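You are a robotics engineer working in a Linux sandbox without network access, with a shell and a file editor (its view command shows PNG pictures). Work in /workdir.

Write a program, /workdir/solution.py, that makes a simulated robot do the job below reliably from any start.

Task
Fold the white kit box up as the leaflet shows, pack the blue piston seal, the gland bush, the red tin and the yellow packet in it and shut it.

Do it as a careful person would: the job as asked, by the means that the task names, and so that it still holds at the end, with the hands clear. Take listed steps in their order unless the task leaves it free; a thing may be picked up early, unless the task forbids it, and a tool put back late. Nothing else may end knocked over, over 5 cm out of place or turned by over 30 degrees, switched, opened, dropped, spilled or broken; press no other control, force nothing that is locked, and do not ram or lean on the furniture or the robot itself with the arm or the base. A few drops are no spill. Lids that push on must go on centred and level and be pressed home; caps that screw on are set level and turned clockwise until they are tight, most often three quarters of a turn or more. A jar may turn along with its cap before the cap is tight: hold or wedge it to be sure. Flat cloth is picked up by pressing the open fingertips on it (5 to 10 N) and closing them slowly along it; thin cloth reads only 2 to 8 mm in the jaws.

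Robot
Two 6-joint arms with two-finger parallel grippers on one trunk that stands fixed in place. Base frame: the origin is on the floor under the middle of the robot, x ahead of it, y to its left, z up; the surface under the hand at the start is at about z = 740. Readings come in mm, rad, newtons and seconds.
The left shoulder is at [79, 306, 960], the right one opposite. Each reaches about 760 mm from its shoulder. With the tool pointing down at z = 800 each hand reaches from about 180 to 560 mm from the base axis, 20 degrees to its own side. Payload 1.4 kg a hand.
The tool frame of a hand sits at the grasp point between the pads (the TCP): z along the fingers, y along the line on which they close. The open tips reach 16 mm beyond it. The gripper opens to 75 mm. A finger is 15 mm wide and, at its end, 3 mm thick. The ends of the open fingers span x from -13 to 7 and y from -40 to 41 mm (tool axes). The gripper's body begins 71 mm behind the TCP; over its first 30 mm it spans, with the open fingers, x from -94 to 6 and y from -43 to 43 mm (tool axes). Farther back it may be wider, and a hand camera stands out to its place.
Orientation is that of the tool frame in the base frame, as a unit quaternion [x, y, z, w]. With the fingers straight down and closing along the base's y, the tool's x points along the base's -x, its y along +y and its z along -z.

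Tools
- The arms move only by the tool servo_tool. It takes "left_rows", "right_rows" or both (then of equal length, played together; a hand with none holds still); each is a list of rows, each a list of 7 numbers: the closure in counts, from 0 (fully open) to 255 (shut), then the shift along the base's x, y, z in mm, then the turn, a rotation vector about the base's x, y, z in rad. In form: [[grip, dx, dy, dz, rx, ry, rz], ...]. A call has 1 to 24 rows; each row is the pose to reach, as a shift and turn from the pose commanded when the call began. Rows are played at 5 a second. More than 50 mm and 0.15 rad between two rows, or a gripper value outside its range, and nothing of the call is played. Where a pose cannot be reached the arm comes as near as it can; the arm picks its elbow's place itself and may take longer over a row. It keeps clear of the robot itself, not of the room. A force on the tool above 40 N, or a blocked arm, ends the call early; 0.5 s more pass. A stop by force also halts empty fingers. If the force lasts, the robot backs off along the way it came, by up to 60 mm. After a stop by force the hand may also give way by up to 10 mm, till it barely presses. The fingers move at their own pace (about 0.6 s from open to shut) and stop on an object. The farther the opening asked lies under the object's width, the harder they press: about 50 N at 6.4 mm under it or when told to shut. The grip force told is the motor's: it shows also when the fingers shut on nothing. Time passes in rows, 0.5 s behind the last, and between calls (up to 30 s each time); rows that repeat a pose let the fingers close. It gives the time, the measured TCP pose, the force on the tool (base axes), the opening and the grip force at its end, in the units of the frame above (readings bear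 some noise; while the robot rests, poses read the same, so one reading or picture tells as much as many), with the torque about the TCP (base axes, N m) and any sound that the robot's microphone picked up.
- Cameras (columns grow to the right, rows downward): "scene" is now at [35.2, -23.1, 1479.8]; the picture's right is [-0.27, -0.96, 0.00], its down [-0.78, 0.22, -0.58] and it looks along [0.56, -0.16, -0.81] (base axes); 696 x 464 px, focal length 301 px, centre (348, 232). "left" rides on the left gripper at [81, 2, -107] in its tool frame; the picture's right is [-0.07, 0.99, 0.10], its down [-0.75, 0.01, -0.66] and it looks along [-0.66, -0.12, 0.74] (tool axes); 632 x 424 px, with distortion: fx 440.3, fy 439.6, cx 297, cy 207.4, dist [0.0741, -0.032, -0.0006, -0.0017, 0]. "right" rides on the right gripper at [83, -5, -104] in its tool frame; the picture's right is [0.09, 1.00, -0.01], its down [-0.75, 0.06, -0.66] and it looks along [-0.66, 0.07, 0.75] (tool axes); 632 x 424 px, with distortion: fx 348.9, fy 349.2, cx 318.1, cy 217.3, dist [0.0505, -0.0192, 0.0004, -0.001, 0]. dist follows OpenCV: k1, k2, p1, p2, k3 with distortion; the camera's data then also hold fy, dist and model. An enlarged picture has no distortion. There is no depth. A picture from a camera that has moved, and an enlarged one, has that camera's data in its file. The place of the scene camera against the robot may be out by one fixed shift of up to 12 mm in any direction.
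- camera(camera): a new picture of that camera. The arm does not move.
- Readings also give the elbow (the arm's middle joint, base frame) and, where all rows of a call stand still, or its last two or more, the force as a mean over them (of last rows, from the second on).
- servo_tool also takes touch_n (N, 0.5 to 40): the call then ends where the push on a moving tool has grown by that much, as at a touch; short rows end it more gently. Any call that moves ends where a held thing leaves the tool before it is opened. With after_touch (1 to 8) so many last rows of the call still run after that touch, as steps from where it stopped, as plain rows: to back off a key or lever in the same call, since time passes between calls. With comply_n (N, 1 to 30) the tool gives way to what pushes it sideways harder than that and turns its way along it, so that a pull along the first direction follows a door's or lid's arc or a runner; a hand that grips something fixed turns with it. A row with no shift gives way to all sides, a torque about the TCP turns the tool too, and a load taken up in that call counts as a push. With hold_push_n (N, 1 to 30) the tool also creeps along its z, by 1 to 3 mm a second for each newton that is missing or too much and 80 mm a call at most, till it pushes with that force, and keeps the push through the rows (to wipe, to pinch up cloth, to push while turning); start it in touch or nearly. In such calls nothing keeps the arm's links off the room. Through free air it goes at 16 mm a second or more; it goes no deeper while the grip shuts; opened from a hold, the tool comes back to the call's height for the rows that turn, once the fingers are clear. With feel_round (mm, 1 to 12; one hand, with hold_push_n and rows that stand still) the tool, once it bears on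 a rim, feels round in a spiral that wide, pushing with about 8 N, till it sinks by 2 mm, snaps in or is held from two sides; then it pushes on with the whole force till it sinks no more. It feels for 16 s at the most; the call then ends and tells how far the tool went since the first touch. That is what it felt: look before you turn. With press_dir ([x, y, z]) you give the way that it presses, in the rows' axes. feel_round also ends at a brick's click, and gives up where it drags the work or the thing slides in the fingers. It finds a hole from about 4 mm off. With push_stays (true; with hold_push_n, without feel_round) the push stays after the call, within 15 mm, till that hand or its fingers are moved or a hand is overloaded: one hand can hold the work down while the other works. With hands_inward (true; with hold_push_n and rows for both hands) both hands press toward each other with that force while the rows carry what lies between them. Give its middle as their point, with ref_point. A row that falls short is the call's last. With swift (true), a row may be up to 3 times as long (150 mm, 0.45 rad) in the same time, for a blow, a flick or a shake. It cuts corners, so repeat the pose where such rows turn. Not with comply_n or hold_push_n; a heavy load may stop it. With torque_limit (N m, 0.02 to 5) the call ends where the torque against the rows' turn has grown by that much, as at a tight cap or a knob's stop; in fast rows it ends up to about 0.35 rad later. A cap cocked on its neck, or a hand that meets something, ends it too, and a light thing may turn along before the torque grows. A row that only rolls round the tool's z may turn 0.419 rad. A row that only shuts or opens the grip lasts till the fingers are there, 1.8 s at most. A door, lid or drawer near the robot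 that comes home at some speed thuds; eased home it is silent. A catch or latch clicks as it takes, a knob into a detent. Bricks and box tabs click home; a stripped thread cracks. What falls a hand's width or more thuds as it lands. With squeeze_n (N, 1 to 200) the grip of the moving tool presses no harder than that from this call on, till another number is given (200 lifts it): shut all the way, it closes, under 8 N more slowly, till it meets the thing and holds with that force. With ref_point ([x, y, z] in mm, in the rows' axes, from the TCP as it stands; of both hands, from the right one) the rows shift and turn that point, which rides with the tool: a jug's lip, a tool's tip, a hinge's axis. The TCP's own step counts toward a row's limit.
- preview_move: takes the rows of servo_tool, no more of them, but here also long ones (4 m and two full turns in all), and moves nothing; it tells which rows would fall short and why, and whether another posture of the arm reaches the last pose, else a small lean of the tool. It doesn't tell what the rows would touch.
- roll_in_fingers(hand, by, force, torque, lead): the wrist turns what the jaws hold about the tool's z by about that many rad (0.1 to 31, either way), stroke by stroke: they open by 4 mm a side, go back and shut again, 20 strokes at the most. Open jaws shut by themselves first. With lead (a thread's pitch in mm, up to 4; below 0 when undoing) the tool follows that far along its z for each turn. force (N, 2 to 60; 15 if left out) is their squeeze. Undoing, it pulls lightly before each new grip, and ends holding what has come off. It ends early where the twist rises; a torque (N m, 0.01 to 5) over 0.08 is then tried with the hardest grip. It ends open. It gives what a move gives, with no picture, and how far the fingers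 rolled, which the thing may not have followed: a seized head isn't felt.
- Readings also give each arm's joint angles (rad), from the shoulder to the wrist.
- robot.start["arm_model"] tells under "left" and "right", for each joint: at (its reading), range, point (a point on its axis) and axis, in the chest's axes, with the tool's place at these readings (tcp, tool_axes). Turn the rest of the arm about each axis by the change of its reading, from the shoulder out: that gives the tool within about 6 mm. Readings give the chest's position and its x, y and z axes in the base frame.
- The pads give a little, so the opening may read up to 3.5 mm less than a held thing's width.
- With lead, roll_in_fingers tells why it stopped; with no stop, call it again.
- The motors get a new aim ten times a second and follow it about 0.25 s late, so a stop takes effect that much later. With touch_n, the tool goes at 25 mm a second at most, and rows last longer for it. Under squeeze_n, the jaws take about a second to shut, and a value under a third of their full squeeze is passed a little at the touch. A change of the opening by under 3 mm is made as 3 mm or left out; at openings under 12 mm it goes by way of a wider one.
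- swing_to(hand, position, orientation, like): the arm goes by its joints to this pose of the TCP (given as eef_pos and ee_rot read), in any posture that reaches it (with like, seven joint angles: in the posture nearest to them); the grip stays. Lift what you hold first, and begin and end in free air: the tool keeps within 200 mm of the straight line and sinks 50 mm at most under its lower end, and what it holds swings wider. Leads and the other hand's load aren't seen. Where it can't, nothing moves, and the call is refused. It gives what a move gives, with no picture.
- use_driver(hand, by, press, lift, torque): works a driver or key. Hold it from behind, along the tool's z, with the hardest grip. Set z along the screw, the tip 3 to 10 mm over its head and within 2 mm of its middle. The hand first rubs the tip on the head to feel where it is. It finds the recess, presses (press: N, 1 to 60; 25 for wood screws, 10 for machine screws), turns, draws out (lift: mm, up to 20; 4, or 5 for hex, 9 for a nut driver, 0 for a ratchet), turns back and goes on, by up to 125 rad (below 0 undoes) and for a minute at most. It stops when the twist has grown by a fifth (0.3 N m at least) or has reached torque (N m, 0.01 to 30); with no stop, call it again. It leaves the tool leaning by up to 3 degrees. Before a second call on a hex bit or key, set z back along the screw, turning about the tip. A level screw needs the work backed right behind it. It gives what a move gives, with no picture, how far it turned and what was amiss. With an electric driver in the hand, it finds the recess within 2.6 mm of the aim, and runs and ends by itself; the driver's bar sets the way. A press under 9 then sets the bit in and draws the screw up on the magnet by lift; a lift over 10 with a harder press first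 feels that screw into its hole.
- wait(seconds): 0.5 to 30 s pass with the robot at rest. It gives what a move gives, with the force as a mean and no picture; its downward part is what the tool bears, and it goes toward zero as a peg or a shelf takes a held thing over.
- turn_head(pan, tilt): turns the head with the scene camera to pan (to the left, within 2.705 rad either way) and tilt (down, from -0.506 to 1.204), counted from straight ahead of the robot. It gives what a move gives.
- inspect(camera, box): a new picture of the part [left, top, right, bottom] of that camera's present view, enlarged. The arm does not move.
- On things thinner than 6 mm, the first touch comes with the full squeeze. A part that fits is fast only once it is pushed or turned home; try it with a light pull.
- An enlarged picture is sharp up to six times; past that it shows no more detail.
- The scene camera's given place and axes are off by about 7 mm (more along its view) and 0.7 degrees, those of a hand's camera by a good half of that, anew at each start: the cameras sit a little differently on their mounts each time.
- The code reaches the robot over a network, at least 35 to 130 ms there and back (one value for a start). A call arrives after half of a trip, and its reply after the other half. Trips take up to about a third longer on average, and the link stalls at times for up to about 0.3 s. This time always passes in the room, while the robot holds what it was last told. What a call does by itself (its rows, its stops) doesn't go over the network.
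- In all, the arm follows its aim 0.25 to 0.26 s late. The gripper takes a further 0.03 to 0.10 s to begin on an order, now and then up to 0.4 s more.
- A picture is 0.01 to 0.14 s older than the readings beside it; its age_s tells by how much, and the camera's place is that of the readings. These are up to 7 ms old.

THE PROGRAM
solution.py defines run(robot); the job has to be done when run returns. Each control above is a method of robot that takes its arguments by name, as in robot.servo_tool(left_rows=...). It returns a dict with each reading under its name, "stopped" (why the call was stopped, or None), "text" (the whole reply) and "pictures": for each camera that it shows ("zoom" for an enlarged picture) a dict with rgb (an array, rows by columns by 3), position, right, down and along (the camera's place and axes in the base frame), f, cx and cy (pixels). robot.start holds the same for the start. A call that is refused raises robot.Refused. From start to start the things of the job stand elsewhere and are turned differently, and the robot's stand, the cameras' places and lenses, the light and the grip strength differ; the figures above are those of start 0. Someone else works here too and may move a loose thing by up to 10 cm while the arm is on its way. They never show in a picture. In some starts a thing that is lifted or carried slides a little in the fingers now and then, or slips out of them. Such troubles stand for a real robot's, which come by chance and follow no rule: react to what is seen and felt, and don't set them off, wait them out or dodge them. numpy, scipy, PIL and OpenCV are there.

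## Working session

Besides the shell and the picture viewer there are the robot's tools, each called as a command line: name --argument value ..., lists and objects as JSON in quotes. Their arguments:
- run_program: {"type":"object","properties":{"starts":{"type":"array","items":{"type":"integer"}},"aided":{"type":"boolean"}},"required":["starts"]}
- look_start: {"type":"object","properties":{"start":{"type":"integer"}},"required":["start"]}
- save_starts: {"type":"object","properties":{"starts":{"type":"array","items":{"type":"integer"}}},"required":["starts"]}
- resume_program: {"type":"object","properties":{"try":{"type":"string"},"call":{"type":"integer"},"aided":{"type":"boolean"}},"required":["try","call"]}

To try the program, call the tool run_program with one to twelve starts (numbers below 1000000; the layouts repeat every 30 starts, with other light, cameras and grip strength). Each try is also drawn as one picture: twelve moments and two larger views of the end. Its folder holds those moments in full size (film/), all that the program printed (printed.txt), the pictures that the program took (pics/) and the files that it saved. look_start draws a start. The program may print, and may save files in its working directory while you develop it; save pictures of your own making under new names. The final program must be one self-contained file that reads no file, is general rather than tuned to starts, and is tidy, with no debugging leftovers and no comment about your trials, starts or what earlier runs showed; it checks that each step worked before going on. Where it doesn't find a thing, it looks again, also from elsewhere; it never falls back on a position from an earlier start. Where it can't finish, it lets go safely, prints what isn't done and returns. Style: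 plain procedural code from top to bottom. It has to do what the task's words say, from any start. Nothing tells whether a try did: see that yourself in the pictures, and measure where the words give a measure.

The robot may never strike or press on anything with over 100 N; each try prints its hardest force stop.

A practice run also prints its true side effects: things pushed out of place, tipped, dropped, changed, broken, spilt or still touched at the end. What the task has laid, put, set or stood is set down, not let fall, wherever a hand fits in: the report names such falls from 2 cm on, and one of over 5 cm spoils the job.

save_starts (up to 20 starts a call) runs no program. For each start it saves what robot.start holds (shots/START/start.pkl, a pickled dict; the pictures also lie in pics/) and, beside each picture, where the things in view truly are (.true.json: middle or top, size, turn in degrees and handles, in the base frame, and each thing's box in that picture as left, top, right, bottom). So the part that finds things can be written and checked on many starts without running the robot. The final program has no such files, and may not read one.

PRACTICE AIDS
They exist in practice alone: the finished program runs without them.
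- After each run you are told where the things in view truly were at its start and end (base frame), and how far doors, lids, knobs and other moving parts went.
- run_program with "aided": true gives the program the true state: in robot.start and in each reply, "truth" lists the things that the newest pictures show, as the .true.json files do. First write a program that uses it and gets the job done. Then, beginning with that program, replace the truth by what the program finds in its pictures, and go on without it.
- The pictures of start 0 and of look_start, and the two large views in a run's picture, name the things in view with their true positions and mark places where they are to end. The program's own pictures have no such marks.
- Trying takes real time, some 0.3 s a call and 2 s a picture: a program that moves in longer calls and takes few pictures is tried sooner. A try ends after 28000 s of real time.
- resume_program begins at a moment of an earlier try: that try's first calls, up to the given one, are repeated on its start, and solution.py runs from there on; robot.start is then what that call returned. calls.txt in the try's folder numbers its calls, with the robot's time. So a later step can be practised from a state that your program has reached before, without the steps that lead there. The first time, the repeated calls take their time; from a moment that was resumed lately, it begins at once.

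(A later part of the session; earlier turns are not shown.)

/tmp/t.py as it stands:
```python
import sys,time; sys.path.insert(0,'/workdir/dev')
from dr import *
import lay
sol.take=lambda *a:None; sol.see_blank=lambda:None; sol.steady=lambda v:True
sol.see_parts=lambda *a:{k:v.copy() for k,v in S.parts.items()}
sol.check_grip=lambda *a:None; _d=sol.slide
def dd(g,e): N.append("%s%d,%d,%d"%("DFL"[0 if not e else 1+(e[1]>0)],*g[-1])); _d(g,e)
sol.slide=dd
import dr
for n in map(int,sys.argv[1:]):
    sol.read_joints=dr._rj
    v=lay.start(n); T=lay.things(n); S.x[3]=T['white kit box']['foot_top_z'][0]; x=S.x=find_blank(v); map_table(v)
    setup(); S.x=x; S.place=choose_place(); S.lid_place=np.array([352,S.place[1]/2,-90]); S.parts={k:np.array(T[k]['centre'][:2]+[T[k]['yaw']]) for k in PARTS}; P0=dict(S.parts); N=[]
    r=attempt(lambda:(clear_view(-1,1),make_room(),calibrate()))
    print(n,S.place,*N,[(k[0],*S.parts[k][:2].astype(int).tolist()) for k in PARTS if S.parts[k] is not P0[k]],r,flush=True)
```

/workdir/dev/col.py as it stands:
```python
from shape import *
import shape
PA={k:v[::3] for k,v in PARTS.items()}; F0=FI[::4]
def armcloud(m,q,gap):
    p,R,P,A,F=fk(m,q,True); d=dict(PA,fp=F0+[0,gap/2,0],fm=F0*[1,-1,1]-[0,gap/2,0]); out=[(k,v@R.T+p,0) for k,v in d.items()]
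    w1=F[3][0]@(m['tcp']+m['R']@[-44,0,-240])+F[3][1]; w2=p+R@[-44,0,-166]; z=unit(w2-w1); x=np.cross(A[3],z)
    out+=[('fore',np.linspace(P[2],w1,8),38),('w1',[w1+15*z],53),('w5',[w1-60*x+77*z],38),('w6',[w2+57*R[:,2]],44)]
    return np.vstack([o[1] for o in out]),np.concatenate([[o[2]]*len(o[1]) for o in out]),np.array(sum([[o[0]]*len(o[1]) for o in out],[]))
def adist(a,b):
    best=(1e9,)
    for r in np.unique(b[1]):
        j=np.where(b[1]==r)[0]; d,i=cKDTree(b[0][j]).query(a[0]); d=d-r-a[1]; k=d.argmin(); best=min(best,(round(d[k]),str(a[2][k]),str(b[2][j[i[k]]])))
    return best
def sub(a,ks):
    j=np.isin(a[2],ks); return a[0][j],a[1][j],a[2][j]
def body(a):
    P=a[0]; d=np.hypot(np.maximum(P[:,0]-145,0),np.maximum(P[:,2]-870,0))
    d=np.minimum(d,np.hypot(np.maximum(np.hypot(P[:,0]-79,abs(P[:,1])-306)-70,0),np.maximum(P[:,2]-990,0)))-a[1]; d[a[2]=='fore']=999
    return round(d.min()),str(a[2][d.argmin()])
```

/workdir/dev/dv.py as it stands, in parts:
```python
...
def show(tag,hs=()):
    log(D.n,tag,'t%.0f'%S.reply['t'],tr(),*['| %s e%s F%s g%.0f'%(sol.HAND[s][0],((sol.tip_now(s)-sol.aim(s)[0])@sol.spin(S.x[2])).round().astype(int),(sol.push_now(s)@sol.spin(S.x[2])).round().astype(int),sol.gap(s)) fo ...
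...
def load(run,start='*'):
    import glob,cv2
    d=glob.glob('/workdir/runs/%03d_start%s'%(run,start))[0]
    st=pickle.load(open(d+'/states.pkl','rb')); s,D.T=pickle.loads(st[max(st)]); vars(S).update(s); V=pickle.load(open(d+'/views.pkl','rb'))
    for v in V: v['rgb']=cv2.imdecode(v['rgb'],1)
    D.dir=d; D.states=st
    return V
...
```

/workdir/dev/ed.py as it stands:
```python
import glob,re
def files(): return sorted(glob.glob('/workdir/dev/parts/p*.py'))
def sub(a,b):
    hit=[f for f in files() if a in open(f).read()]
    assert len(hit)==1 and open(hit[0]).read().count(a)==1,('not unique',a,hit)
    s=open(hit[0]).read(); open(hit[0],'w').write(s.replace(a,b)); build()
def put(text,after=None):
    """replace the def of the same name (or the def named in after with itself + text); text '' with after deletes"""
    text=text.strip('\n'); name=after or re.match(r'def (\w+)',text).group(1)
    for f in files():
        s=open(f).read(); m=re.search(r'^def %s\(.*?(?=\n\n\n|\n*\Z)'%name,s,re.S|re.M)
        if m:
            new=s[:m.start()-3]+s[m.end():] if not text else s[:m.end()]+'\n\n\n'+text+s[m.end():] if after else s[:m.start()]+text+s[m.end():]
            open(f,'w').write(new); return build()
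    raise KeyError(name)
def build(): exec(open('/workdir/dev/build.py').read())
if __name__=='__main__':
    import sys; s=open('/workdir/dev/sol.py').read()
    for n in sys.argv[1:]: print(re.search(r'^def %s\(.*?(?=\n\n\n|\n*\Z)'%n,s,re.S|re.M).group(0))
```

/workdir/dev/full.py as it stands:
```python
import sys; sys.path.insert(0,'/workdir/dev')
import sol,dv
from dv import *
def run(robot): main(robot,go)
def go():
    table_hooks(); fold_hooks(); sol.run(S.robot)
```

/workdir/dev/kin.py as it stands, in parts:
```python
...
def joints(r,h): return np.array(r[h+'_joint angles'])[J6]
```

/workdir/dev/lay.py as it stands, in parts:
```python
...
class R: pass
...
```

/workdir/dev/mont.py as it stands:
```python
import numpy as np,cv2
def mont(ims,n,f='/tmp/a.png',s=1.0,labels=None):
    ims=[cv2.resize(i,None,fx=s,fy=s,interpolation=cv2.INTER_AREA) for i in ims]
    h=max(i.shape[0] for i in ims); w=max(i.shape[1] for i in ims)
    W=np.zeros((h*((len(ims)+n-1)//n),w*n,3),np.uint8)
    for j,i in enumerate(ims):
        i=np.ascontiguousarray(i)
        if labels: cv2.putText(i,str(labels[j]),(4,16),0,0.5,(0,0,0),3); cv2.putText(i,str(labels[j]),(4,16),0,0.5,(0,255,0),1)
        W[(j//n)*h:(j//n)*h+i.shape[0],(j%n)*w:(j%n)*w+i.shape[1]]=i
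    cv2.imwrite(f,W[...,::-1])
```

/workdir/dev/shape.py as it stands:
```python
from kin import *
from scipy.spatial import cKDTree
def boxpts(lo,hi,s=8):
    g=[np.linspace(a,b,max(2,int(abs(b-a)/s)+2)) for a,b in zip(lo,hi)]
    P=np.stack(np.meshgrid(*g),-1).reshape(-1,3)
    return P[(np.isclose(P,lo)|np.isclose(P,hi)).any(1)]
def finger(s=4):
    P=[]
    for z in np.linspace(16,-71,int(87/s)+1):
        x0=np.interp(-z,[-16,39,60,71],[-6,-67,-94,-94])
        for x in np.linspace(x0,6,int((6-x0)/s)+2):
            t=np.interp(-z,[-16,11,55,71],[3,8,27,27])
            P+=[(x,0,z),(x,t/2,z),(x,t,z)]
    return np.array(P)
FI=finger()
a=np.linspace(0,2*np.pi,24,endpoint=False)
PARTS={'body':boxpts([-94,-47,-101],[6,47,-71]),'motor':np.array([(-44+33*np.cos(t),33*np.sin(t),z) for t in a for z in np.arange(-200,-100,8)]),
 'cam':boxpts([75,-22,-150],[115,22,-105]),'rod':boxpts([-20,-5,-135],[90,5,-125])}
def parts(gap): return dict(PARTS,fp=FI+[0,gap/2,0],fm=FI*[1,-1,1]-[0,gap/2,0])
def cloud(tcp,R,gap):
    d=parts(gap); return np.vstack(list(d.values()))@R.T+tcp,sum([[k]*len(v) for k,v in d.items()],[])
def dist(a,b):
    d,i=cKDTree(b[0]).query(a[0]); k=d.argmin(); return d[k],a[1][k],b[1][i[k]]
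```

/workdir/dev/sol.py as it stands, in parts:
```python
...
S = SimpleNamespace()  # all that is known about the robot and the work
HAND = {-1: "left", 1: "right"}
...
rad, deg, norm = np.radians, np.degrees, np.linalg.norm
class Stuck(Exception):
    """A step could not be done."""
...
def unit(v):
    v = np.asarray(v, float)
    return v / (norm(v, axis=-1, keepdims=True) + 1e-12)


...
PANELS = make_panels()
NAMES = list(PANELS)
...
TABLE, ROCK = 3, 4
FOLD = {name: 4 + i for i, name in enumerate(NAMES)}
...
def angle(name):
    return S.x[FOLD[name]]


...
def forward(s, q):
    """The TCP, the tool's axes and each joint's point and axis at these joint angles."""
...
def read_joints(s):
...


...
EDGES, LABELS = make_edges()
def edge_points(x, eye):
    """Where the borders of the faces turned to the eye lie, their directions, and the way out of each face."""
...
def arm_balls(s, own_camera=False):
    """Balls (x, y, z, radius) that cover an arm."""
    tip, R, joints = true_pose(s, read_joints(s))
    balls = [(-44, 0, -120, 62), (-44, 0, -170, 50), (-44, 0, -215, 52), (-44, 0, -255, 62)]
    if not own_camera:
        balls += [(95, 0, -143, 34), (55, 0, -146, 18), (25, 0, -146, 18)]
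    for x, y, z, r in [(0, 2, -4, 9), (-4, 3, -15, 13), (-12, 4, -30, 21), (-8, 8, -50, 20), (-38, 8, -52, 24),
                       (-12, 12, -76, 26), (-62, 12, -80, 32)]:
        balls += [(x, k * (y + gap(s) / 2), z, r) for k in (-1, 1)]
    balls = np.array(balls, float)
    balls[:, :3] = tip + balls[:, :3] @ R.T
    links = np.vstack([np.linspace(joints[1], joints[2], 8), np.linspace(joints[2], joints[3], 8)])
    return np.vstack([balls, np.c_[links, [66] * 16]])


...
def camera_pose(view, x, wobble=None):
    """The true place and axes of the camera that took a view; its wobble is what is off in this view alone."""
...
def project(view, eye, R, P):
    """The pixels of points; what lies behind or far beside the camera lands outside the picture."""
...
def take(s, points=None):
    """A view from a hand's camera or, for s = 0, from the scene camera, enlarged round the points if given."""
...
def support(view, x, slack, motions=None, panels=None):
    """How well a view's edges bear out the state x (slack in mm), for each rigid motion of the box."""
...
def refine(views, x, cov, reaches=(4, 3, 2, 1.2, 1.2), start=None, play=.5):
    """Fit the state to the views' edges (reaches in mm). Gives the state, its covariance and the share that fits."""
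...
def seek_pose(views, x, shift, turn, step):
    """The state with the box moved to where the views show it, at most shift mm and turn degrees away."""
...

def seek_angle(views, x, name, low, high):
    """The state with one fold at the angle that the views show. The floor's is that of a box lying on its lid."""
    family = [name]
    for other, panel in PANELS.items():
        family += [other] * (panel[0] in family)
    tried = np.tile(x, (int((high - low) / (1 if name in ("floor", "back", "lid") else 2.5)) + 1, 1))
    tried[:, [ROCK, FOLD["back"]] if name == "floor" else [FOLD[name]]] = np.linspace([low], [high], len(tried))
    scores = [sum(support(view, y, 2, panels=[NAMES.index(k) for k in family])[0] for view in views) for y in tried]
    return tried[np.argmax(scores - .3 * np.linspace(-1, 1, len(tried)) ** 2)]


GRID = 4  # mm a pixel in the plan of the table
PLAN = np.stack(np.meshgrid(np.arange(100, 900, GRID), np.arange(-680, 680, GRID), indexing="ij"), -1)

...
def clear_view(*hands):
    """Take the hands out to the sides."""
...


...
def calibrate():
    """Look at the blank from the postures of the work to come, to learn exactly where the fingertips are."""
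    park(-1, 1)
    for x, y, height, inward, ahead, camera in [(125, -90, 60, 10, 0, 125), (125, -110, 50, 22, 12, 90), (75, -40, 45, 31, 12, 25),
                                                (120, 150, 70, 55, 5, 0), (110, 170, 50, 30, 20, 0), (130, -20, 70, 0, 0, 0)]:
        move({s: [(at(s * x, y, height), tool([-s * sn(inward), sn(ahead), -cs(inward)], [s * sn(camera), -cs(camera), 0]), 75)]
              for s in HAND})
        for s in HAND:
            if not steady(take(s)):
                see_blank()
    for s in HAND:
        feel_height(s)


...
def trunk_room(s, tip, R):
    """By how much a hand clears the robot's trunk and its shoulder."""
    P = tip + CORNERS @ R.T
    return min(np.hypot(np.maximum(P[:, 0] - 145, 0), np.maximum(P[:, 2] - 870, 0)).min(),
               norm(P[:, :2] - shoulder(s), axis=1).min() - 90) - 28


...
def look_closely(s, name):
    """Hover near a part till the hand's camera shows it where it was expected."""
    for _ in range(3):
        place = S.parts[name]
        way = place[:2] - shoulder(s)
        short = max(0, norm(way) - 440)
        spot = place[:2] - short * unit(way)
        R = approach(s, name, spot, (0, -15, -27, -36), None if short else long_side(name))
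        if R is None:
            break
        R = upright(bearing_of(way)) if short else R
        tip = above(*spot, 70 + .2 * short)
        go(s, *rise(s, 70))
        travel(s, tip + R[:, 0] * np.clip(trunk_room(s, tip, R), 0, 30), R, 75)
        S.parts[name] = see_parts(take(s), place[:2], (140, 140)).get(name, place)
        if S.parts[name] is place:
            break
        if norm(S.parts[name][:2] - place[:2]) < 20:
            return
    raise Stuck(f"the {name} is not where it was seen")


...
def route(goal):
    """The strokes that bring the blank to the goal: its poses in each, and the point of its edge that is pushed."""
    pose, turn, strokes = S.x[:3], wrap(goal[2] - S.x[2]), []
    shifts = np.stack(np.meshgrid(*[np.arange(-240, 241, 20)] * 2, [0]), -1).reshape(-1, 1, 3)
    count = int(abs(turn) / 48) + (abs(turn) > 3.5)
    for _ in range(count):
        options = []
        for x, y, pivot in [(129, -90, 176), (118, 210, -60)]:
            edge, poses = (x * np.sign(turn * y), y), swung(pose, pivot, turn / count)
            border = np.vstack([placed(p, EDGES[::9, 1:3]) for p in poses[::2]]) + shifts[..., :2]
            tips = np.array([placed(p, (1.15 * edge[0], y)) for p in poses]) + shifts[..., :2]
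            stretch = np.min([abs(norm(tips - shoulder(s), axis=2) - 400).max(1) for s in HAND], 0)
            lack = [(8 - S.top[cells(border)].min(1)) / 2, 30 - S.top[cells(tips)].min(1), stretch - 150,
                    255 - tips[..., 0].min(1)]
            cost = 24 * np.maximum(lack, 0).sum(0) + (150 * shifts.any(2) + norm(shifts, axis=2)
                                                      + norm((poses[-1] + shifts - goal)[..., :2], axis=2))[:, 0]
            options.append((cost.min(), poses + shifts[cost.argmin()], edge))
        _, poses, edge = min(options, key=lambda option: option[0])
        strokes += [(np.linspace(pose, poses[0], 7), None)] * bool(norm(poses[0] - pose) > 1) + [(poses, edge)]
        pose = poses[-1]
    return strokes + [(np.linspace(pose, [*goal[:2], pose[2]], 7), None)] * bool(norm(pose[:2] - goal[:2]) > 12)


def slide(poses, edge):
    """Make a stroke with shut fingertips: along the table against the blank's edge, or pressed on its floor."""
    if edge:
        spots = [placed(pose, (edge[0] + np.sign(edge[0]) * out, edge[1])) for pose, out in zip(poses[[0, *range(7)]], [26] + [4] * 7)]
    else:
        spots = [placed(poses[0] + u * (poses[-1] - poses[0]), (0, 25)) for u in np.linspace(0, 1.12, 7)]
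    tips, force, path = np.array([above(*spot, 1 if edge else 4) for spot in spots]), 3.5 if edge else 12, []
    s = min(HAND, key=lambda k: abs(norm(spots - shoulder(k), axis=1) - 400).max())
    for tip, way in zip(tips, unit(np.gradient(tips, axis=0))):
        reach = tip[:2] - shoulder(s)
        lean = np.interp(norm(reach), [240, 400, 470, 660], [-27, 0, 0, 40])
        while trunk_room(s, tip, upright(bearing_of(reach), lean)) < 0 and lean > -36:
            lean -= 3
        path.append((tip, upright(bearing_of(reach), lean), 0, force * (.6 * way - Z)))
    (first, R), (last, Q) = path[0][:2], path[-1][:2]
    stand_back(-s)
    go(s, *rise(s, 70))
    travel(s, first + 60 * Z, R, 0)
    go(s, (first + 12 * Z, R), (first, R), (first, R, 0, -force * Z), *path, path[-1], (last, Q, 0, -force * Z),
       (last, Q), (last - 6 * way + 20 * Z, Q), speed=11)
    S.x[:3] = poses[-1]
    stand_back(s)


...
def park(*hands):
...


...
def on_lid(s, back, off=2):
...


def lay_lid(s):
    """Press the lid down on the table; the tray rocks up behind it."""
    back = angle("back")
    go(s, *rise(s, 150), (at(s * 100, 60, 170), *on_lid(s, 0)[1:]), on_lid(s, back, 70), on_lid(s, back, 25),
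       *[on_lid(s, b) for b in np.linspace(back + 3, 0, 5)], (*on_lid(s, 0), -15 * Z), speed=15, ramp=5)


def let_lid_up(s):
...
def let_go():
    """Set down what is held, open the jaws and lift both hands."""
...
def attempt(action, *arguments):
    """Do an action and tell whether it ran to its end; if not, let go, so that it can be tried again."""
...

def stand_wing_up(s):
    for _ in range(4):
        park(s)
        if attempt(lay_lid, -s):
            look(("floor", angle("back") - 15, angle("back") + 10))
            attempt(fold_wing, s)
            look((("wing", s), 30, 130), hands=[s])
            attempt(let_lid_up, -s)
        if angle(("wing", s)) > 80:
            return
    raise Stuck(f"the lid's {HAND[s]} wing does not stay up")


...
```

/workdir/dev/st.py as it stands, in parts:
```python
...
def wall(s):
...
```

View /tmp/a.png

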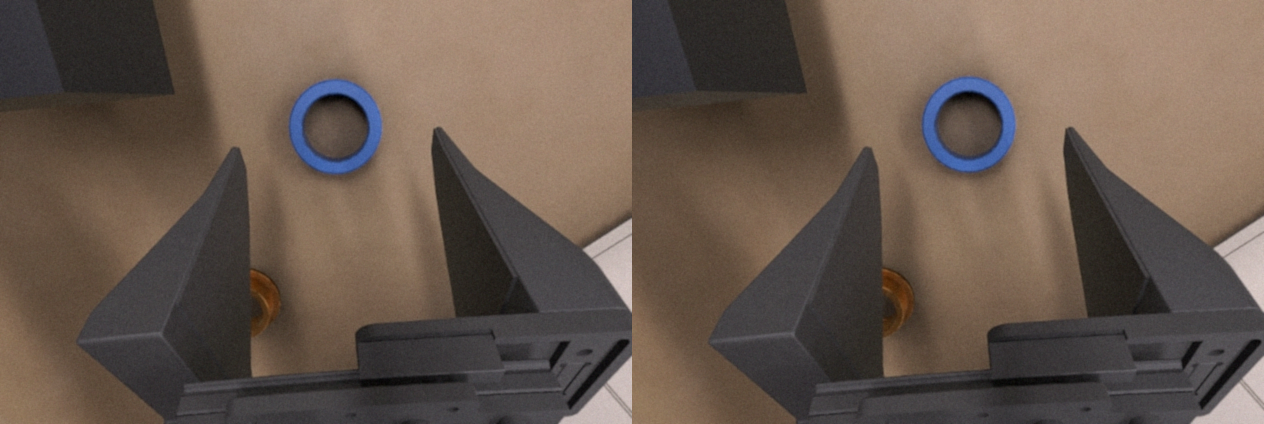

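```bash
cd /workdir && grep -A6 "def body" dev/col.py; cat > /tmp/t8.py <<'E'
import sys,pickle; sys.path.insert(0,'/workdir/dev')
import dv,sol,numpy as np,inspect,cv2
from sol import *
from mont import mont
V=dv.load(67,6); ims=[]
for v in V:
    if v['n'] in(3,400):
        im=v['rgb'].copy(); eye,R=camera_pose(v,S.x)
        for z,c in[(760,(0,0,255)),(810,(0,255,0)),(860,(255,0,0))]:
            for x in (105,125,145):
                for y in (-460,-440,-420,-400,400,420,440,460):
                    u=project(v,eye,R,np.array([x,y,z])); cv2.circle(im,tuple(u.astype(int).tolist()),2,c,-1)
        ims.append(im)
mont(ims,2)
E
python3 /tmp/t8.py
```

```text
def body(a):
    P=a[0]; d=np.hypot(np.maximum(P[:,0]-145,0),np.maximum(P[:,2]-870,0))
    d=np.minimum(d,np.hypot(np.maximum(np.hypot(P[:,0]-79,abs(P[:,1])-306)-70,0),np.maximum(P[:,2]-990,0)))-a[1]; d[a[2]=='fore']=999
    return round(d.min()),str(a[2][d.argmin()])
```

View /tmp/a.png

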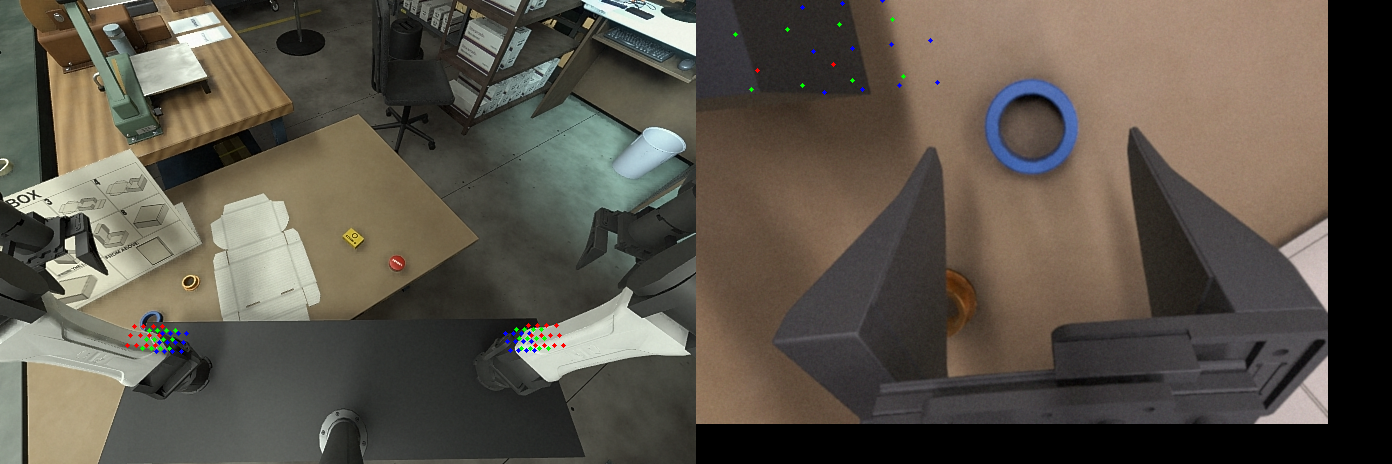

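```bash
cd /workdir && grep -B1 -A14 "def armcloud" dev/col.py; cat /tmp/t2.py /tmp/t4.py
```

```text
PA={k:v[::3] for k,v in PARTS.items()}; F0=FI[::4]
def armcloud(m,q,gap):
    p,R,P,A,F=fk(m,q,True); d=dict(PA,fp=F0+[0,gap/2,0],fm=F0*[1,-1,1]-[0,gap/2,0]); out=[(k,v@R.T+p,0) for k,v in d.items()]
    w1=F[3][0]@(m['tcp']+m['R']@[-44,0,-240])+F[3][1]; w2=p+R@[-44,0,-166]; z=unit(w2-w1); x=np.cross(A[3],z)
    out+=[('fore',np.linspace(P[2],w1,8),38),('w1',[w1+15*z],53),('w5',[w1-60*x+77*z],38),('w6',[w2+57*R[:,2]],44)]
    return np.vstack([o[1] for o in out]),np.concatenate([[o[2]]*len(o[1]) for o in out]),np.array(sum([[o[0]]*len(o[1]) for o in out],[]))
def adist(a,b):
    best=(1e9,)
    for r in np.unique(b[1]):
        j=np.where(b[1]==r)[0]; d,i=cKDTree(b[0][j]).query(a[0]); d=d-r-a[1]; k=d.argmin(); best=min(best,(round(d[k]),str(a[2][k]),str(b[2][j[i[k]]])))
    return best
def sub(a,ks):
    j=np.isin(a[2],ks); return a[0][j],a[1][j],a[2][j]
def body(a):
    P=a[0]; d=np.hypot(np.maximum(P[:,0]-145,0),np.maximum(P[:,2]-870,0))
    d=np.minimum(d,np.hypot(np.maximum(np.hypot(P[:,0]-79,abs(P[:,1])-306)-70,0),np.maximum(P[:,2]-990,0)))-a[1]; d[a[2]=='fore']=999
import sys,time; sys.path.insert(0,'/workdir/dev')
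from dr import *
sol.take=lambda *a:None; sol.look=lambda *a,**k:None; sol.check_grip=lambda *a:None
sol.see_parts=lambda *a:{k:v.copy() for k,v in S.parts.items()}
def packing():
    S.x[FOLD['back']]=35; S.top=np.full(PLAN.shape[:2],200.); S.parts=dict(zip(PARTS,np.array([[195,356,40.],[628,-249,0],[211,-367,0],[187,499,0]])))
    for k in SPOTS: pack(k)
    sol.shut(-1)
for f,x in [(packing,330)]:
    for y,w in [(0,-90),(-60,-90),(0,-81),(0,-99)]: print(f.__name__,y,w,test(f,(x,y,w)))
import sys,io,contextlib,re; sys.path.insert(0,'/workdir/dev')
import rl,numpy as np,time
for a in sys.argv[1:]:
    r,n=a.split('_'); f=io.StringIO(); t=time.time()
    with contextlib.redirect_stdout(f): rl.replay(int(r),n)
    L=[l.strip() for l in f.getvalue().split(' ; ') if l.strip()]
    G=np.array([[float(x) for x in re.search(r'\[(.*?)\]',l).group(1).split()] for l in L]); G-=np.median(G,0); o=[]
    for l,g in zip(L,G):
        sh=float(re.search(r' (\d\.\d\d) ',l).group(1)); bad=[m.group(0) for m in re.finditer(r'[A-Za-z]+(-?\d+)/(-?\d+)',l) if abs(int(m.group(1))-int(m.group(2)))>6]
        off=abs(g*[('rock' not in l),1,2]).max()>2.5
        if sh<.6 or bad or off: o.append('%s %.2f %s%s'%(l.split()[1],sh,' '.join(bad),g.round() if off else ''))
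    print(a,'%.1fs'%((time.time()-t)/len(L)),'; '.join(o))
```

```bash
cd /workdir && python3 - <<'E'
import sys; sys.path.insert(0,'dev')
from ed import *
sub('''    links = np.vstack([np.linspace(joints[1], joints[2], 8), np.linspace(joints[2], joints[3], 8)])
    return np.vstack([balls, np.c_[links, [66] * 16]])''','''    links = np.vstack([np.linspace(joints[1], joints[2], 8), np.linspace(joints[2], joints[3], 8)])
    wrist = balls[1, :3] - 60 * unit(np.cross(forward(s, read_joints(s))[3][3], R[:, 2]))
    return np.vstack([balls, np.c_[links, [66] * 16], [*wrist, 48]])''')
sub('''    return min(np.hypot(np.maximum(P[:, 0] - 145, 0), np.maximum(P[:, 2] - 870, 0)).min(),
               norm''','''    return min(norm(np.maximum(P * [1, -s, 1] - [145, 465, 870], 0), axis=1).min(),
               norm''')
sub("(120, 150, 70, 55, 5, 0)","(110, 110, 70, 50, 18, 0)")
sub('''        spot = place[:2] - short * unit(way)
''','''        spot = np.maximum(place[:2] - short * unit(way), [195, -np.inf])
''')
sub("zip(poses[[0, *range(7)]], [26] + [4] * 7)]","zip(poses[[0, *range(7)]], outs)]")
sub('''    if edge:
        spots''','''    if edge:
        outs = [26, *np.linspace(4, -6 - .3 * np.ptp(poses[:, 2]), 7)]
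        spots''')
sub("np.linspace(0, 1.12, 7)","np.linspace(0, 1.02, 7)")
sub("force * (.6 * way - Z)","force * (.55 * way - Z)")
sub("(abs(turn) > 3.5)","(abs(turn) > 4)")
put('''
def seek_angle(views, x, name, low, high):
    """The state with one fold at the angle that the views show. A box on its lid rocks with its back wall."""
    family = [name]
    for other, panel in PANELS.items():
        family += [other] * (panel[0] in family)
    tried = np.tile(x, (int((high - low) / (1 if name in ("back", "lid") else 2.5)) + 1, 1))
    tried[:, FOLD[name]] = np.linspace(low, high, len(tried))
    if name == "back" and x[ROCK]:
        tried[:, ROCK], family = tried[:, FOLD[name]], NAMES
    scores = [sum(support(view, y, 2, panels=[NAMES.index(k) for k in family])[0] for view in views) for y in tried]
    return tried[np.argmax(scores - .3 * np.linspace(-1, 1, len(tried)) ** 2)]
''')
put('''
def fit_box(changed, hands, rocks, shift, turn, step):
    """Seek the box near where it was, standing or rocked back, and tell whether the pictures bear it out."""
    spread, start, fits = np.r_[6, 6, 3, np.zeros(len(S.x) - 3)], S.x.copy(), []
    for name, low, high in changed:
        start[FOLD[name]], spread[FOLD[name]] = (low + high) / 2, min(5, (high - low) / 8)
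    P = edge_points(start, S.overview["position"])[0][(EDGES[:, 2] < 150) | (start[FOLD["back"]] > 10)]
    views = [take(0, np.vstack([P + d * (shift + 5) for d in np.vstack([np.eye(3), -np.eye(3)])]))]
    views += [take(s) for s in hands]
    for start[ROCK] in rocks:
        x = seek_pose(views, start, shift, turn, step)
        for reaches in [(6, 4, 3), (2.5, 2, 2)]:
            for fold in changed:
                x = seek_angle(views, x, *fold)
            x, _, share = refine(views, x, np.diag(spread ** 2), reaches, play=2)
        fits.append((share, x))
    share, x = max(fits, key=lambda fit: fit[0])
    if share > .5:
        S.x = x
    return share > .5


def look(*changed, hands=()):
    """See how the box lies now, and tell whether the hands could stay where they were for that.

    For each fold that may have moved much, changed holds its name and its lowest and highest angle.
    """
    if fit_box(changed, hands, [S.x[ROCK]], 24, 12, 4) or fit_box(changed, hands, [S.x[ROCK]], 128, 32, 8):
        return True
    let_go()
    clear_view(-1, 1)
    if not fit_box(changed, (), {0, angle("back")}, 160, 48, 8):
        raise Stuck("the box is not to be seen")
    return False
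'''.split('\n\n\n')[1])
put('''
def fit_box(changed, hands, rocks, shift, turn, step):
    """Seek the box near where it was, standing or rocked back, and tell whether the pictures bear it out."""
    spread, start, fits = np.r_[6, 6, 3, np.zeros(len(S.x) - 3)], S.x.copy(), []
    for name, low, high in changed:
        start[FOLD[name]], spread[FOLD[name]] = (low + high) / 2, min(5, (high - low) / 8)
    P = edge_points(start, S.overview["position"])[0][(EDGES[:, 2] < 150) | (start[FOLD["back"]] > 10)]
    views = [take(0, np.vstack([P + d * (shift + 5) for d in np.vstack([np.eye(3), -np.eye(3)])]))]
    views += [take(s) for s in hands]
    for rock in rocks:
        start[ROCK] = rock
        x = seek_pose(views, start, shift, turn, step)
        for reaches in [(6, 4, 3), (2.5, 2, 2)]:
            for fold in changed:
                x = seek_angle(views, x, *fold)
            x, _, share = refine(views, x, np.diag(spread ** 2), reaches, play=2)
        fits.append((share, x))
    share, x = max(fits, key=lambda fit: fit[0])
    if share > .5:
        S.x = x
    return share > .5
''',after='calibrate')
sub('''(*on_lid(s, 0), -15 * Z), speed=15, ramp=5)
''','''(*on_lid(s, 0), -15 * Z), speed=15, ramp=5)
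    S.x[ROCK] = back
''')
put('''
def stand_wing_up(s):
    for _ in range(5):
        park(s)
        if attempt(lay_lid, -s) and look(("back", angle("back") - 15, angle("back") + 10)):
            done = attempt(fold_wing, s)
            if look((("wing", s), 30, 115), hands=[s]) and done:
                attempt(let_lid_up, -s)
        if angle(("wing", s)) > 80:
            return
    raise Stuck(f"the lid's {HAND[s]} wing does not stay up")
''')
E
cp dev/full.py solution.py; cd dev; python3 /tmp/t.py 14 6 0; python3 /tmp/t2.py
```

```text
14 [420.  50. -81.] D413,148,-123 F387,25,-81 D420,50,-81 [('r', 352, -312), ('g', 348, 368)] 
6 [420.  60. -81.] D381,115,-66 L385,100,-81 D420,60,-81 [('y', 452, -196), ('r', 356, -208)] 
0 [420. -90. -96.] D502,-190,45 L546,-172,-2 D406,-132,-2 L450,-153,-49 F407,-19,-96 D420,-90,-96 [('r', 368, 232)] Traceback (most recent call last):
  File "/tmp/t2.py", line 10, in <module>
    for y,w in [(0,-90),(-60,-90),(0,-81),(0,-99)]: print(f.__name__,y,w,test(f,(x,y,w)))
                                                                         ~~~~^^^^^^^^^^^
  File "/workdir/dev/dr.py", line 55, in test
    sol.plan=cplan; return attempt(f)
                           ~~~~~~~^^^
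  File "/workdir/dev/dr.py", line 33, in attempt
    try: f()
         ~^^
  File "/tmp/t2.py", line 8, in packing
    sol.shut(-1)
    ^^^^^^^^
AttributeError: module 'sol' has no attribute 'shut'
```

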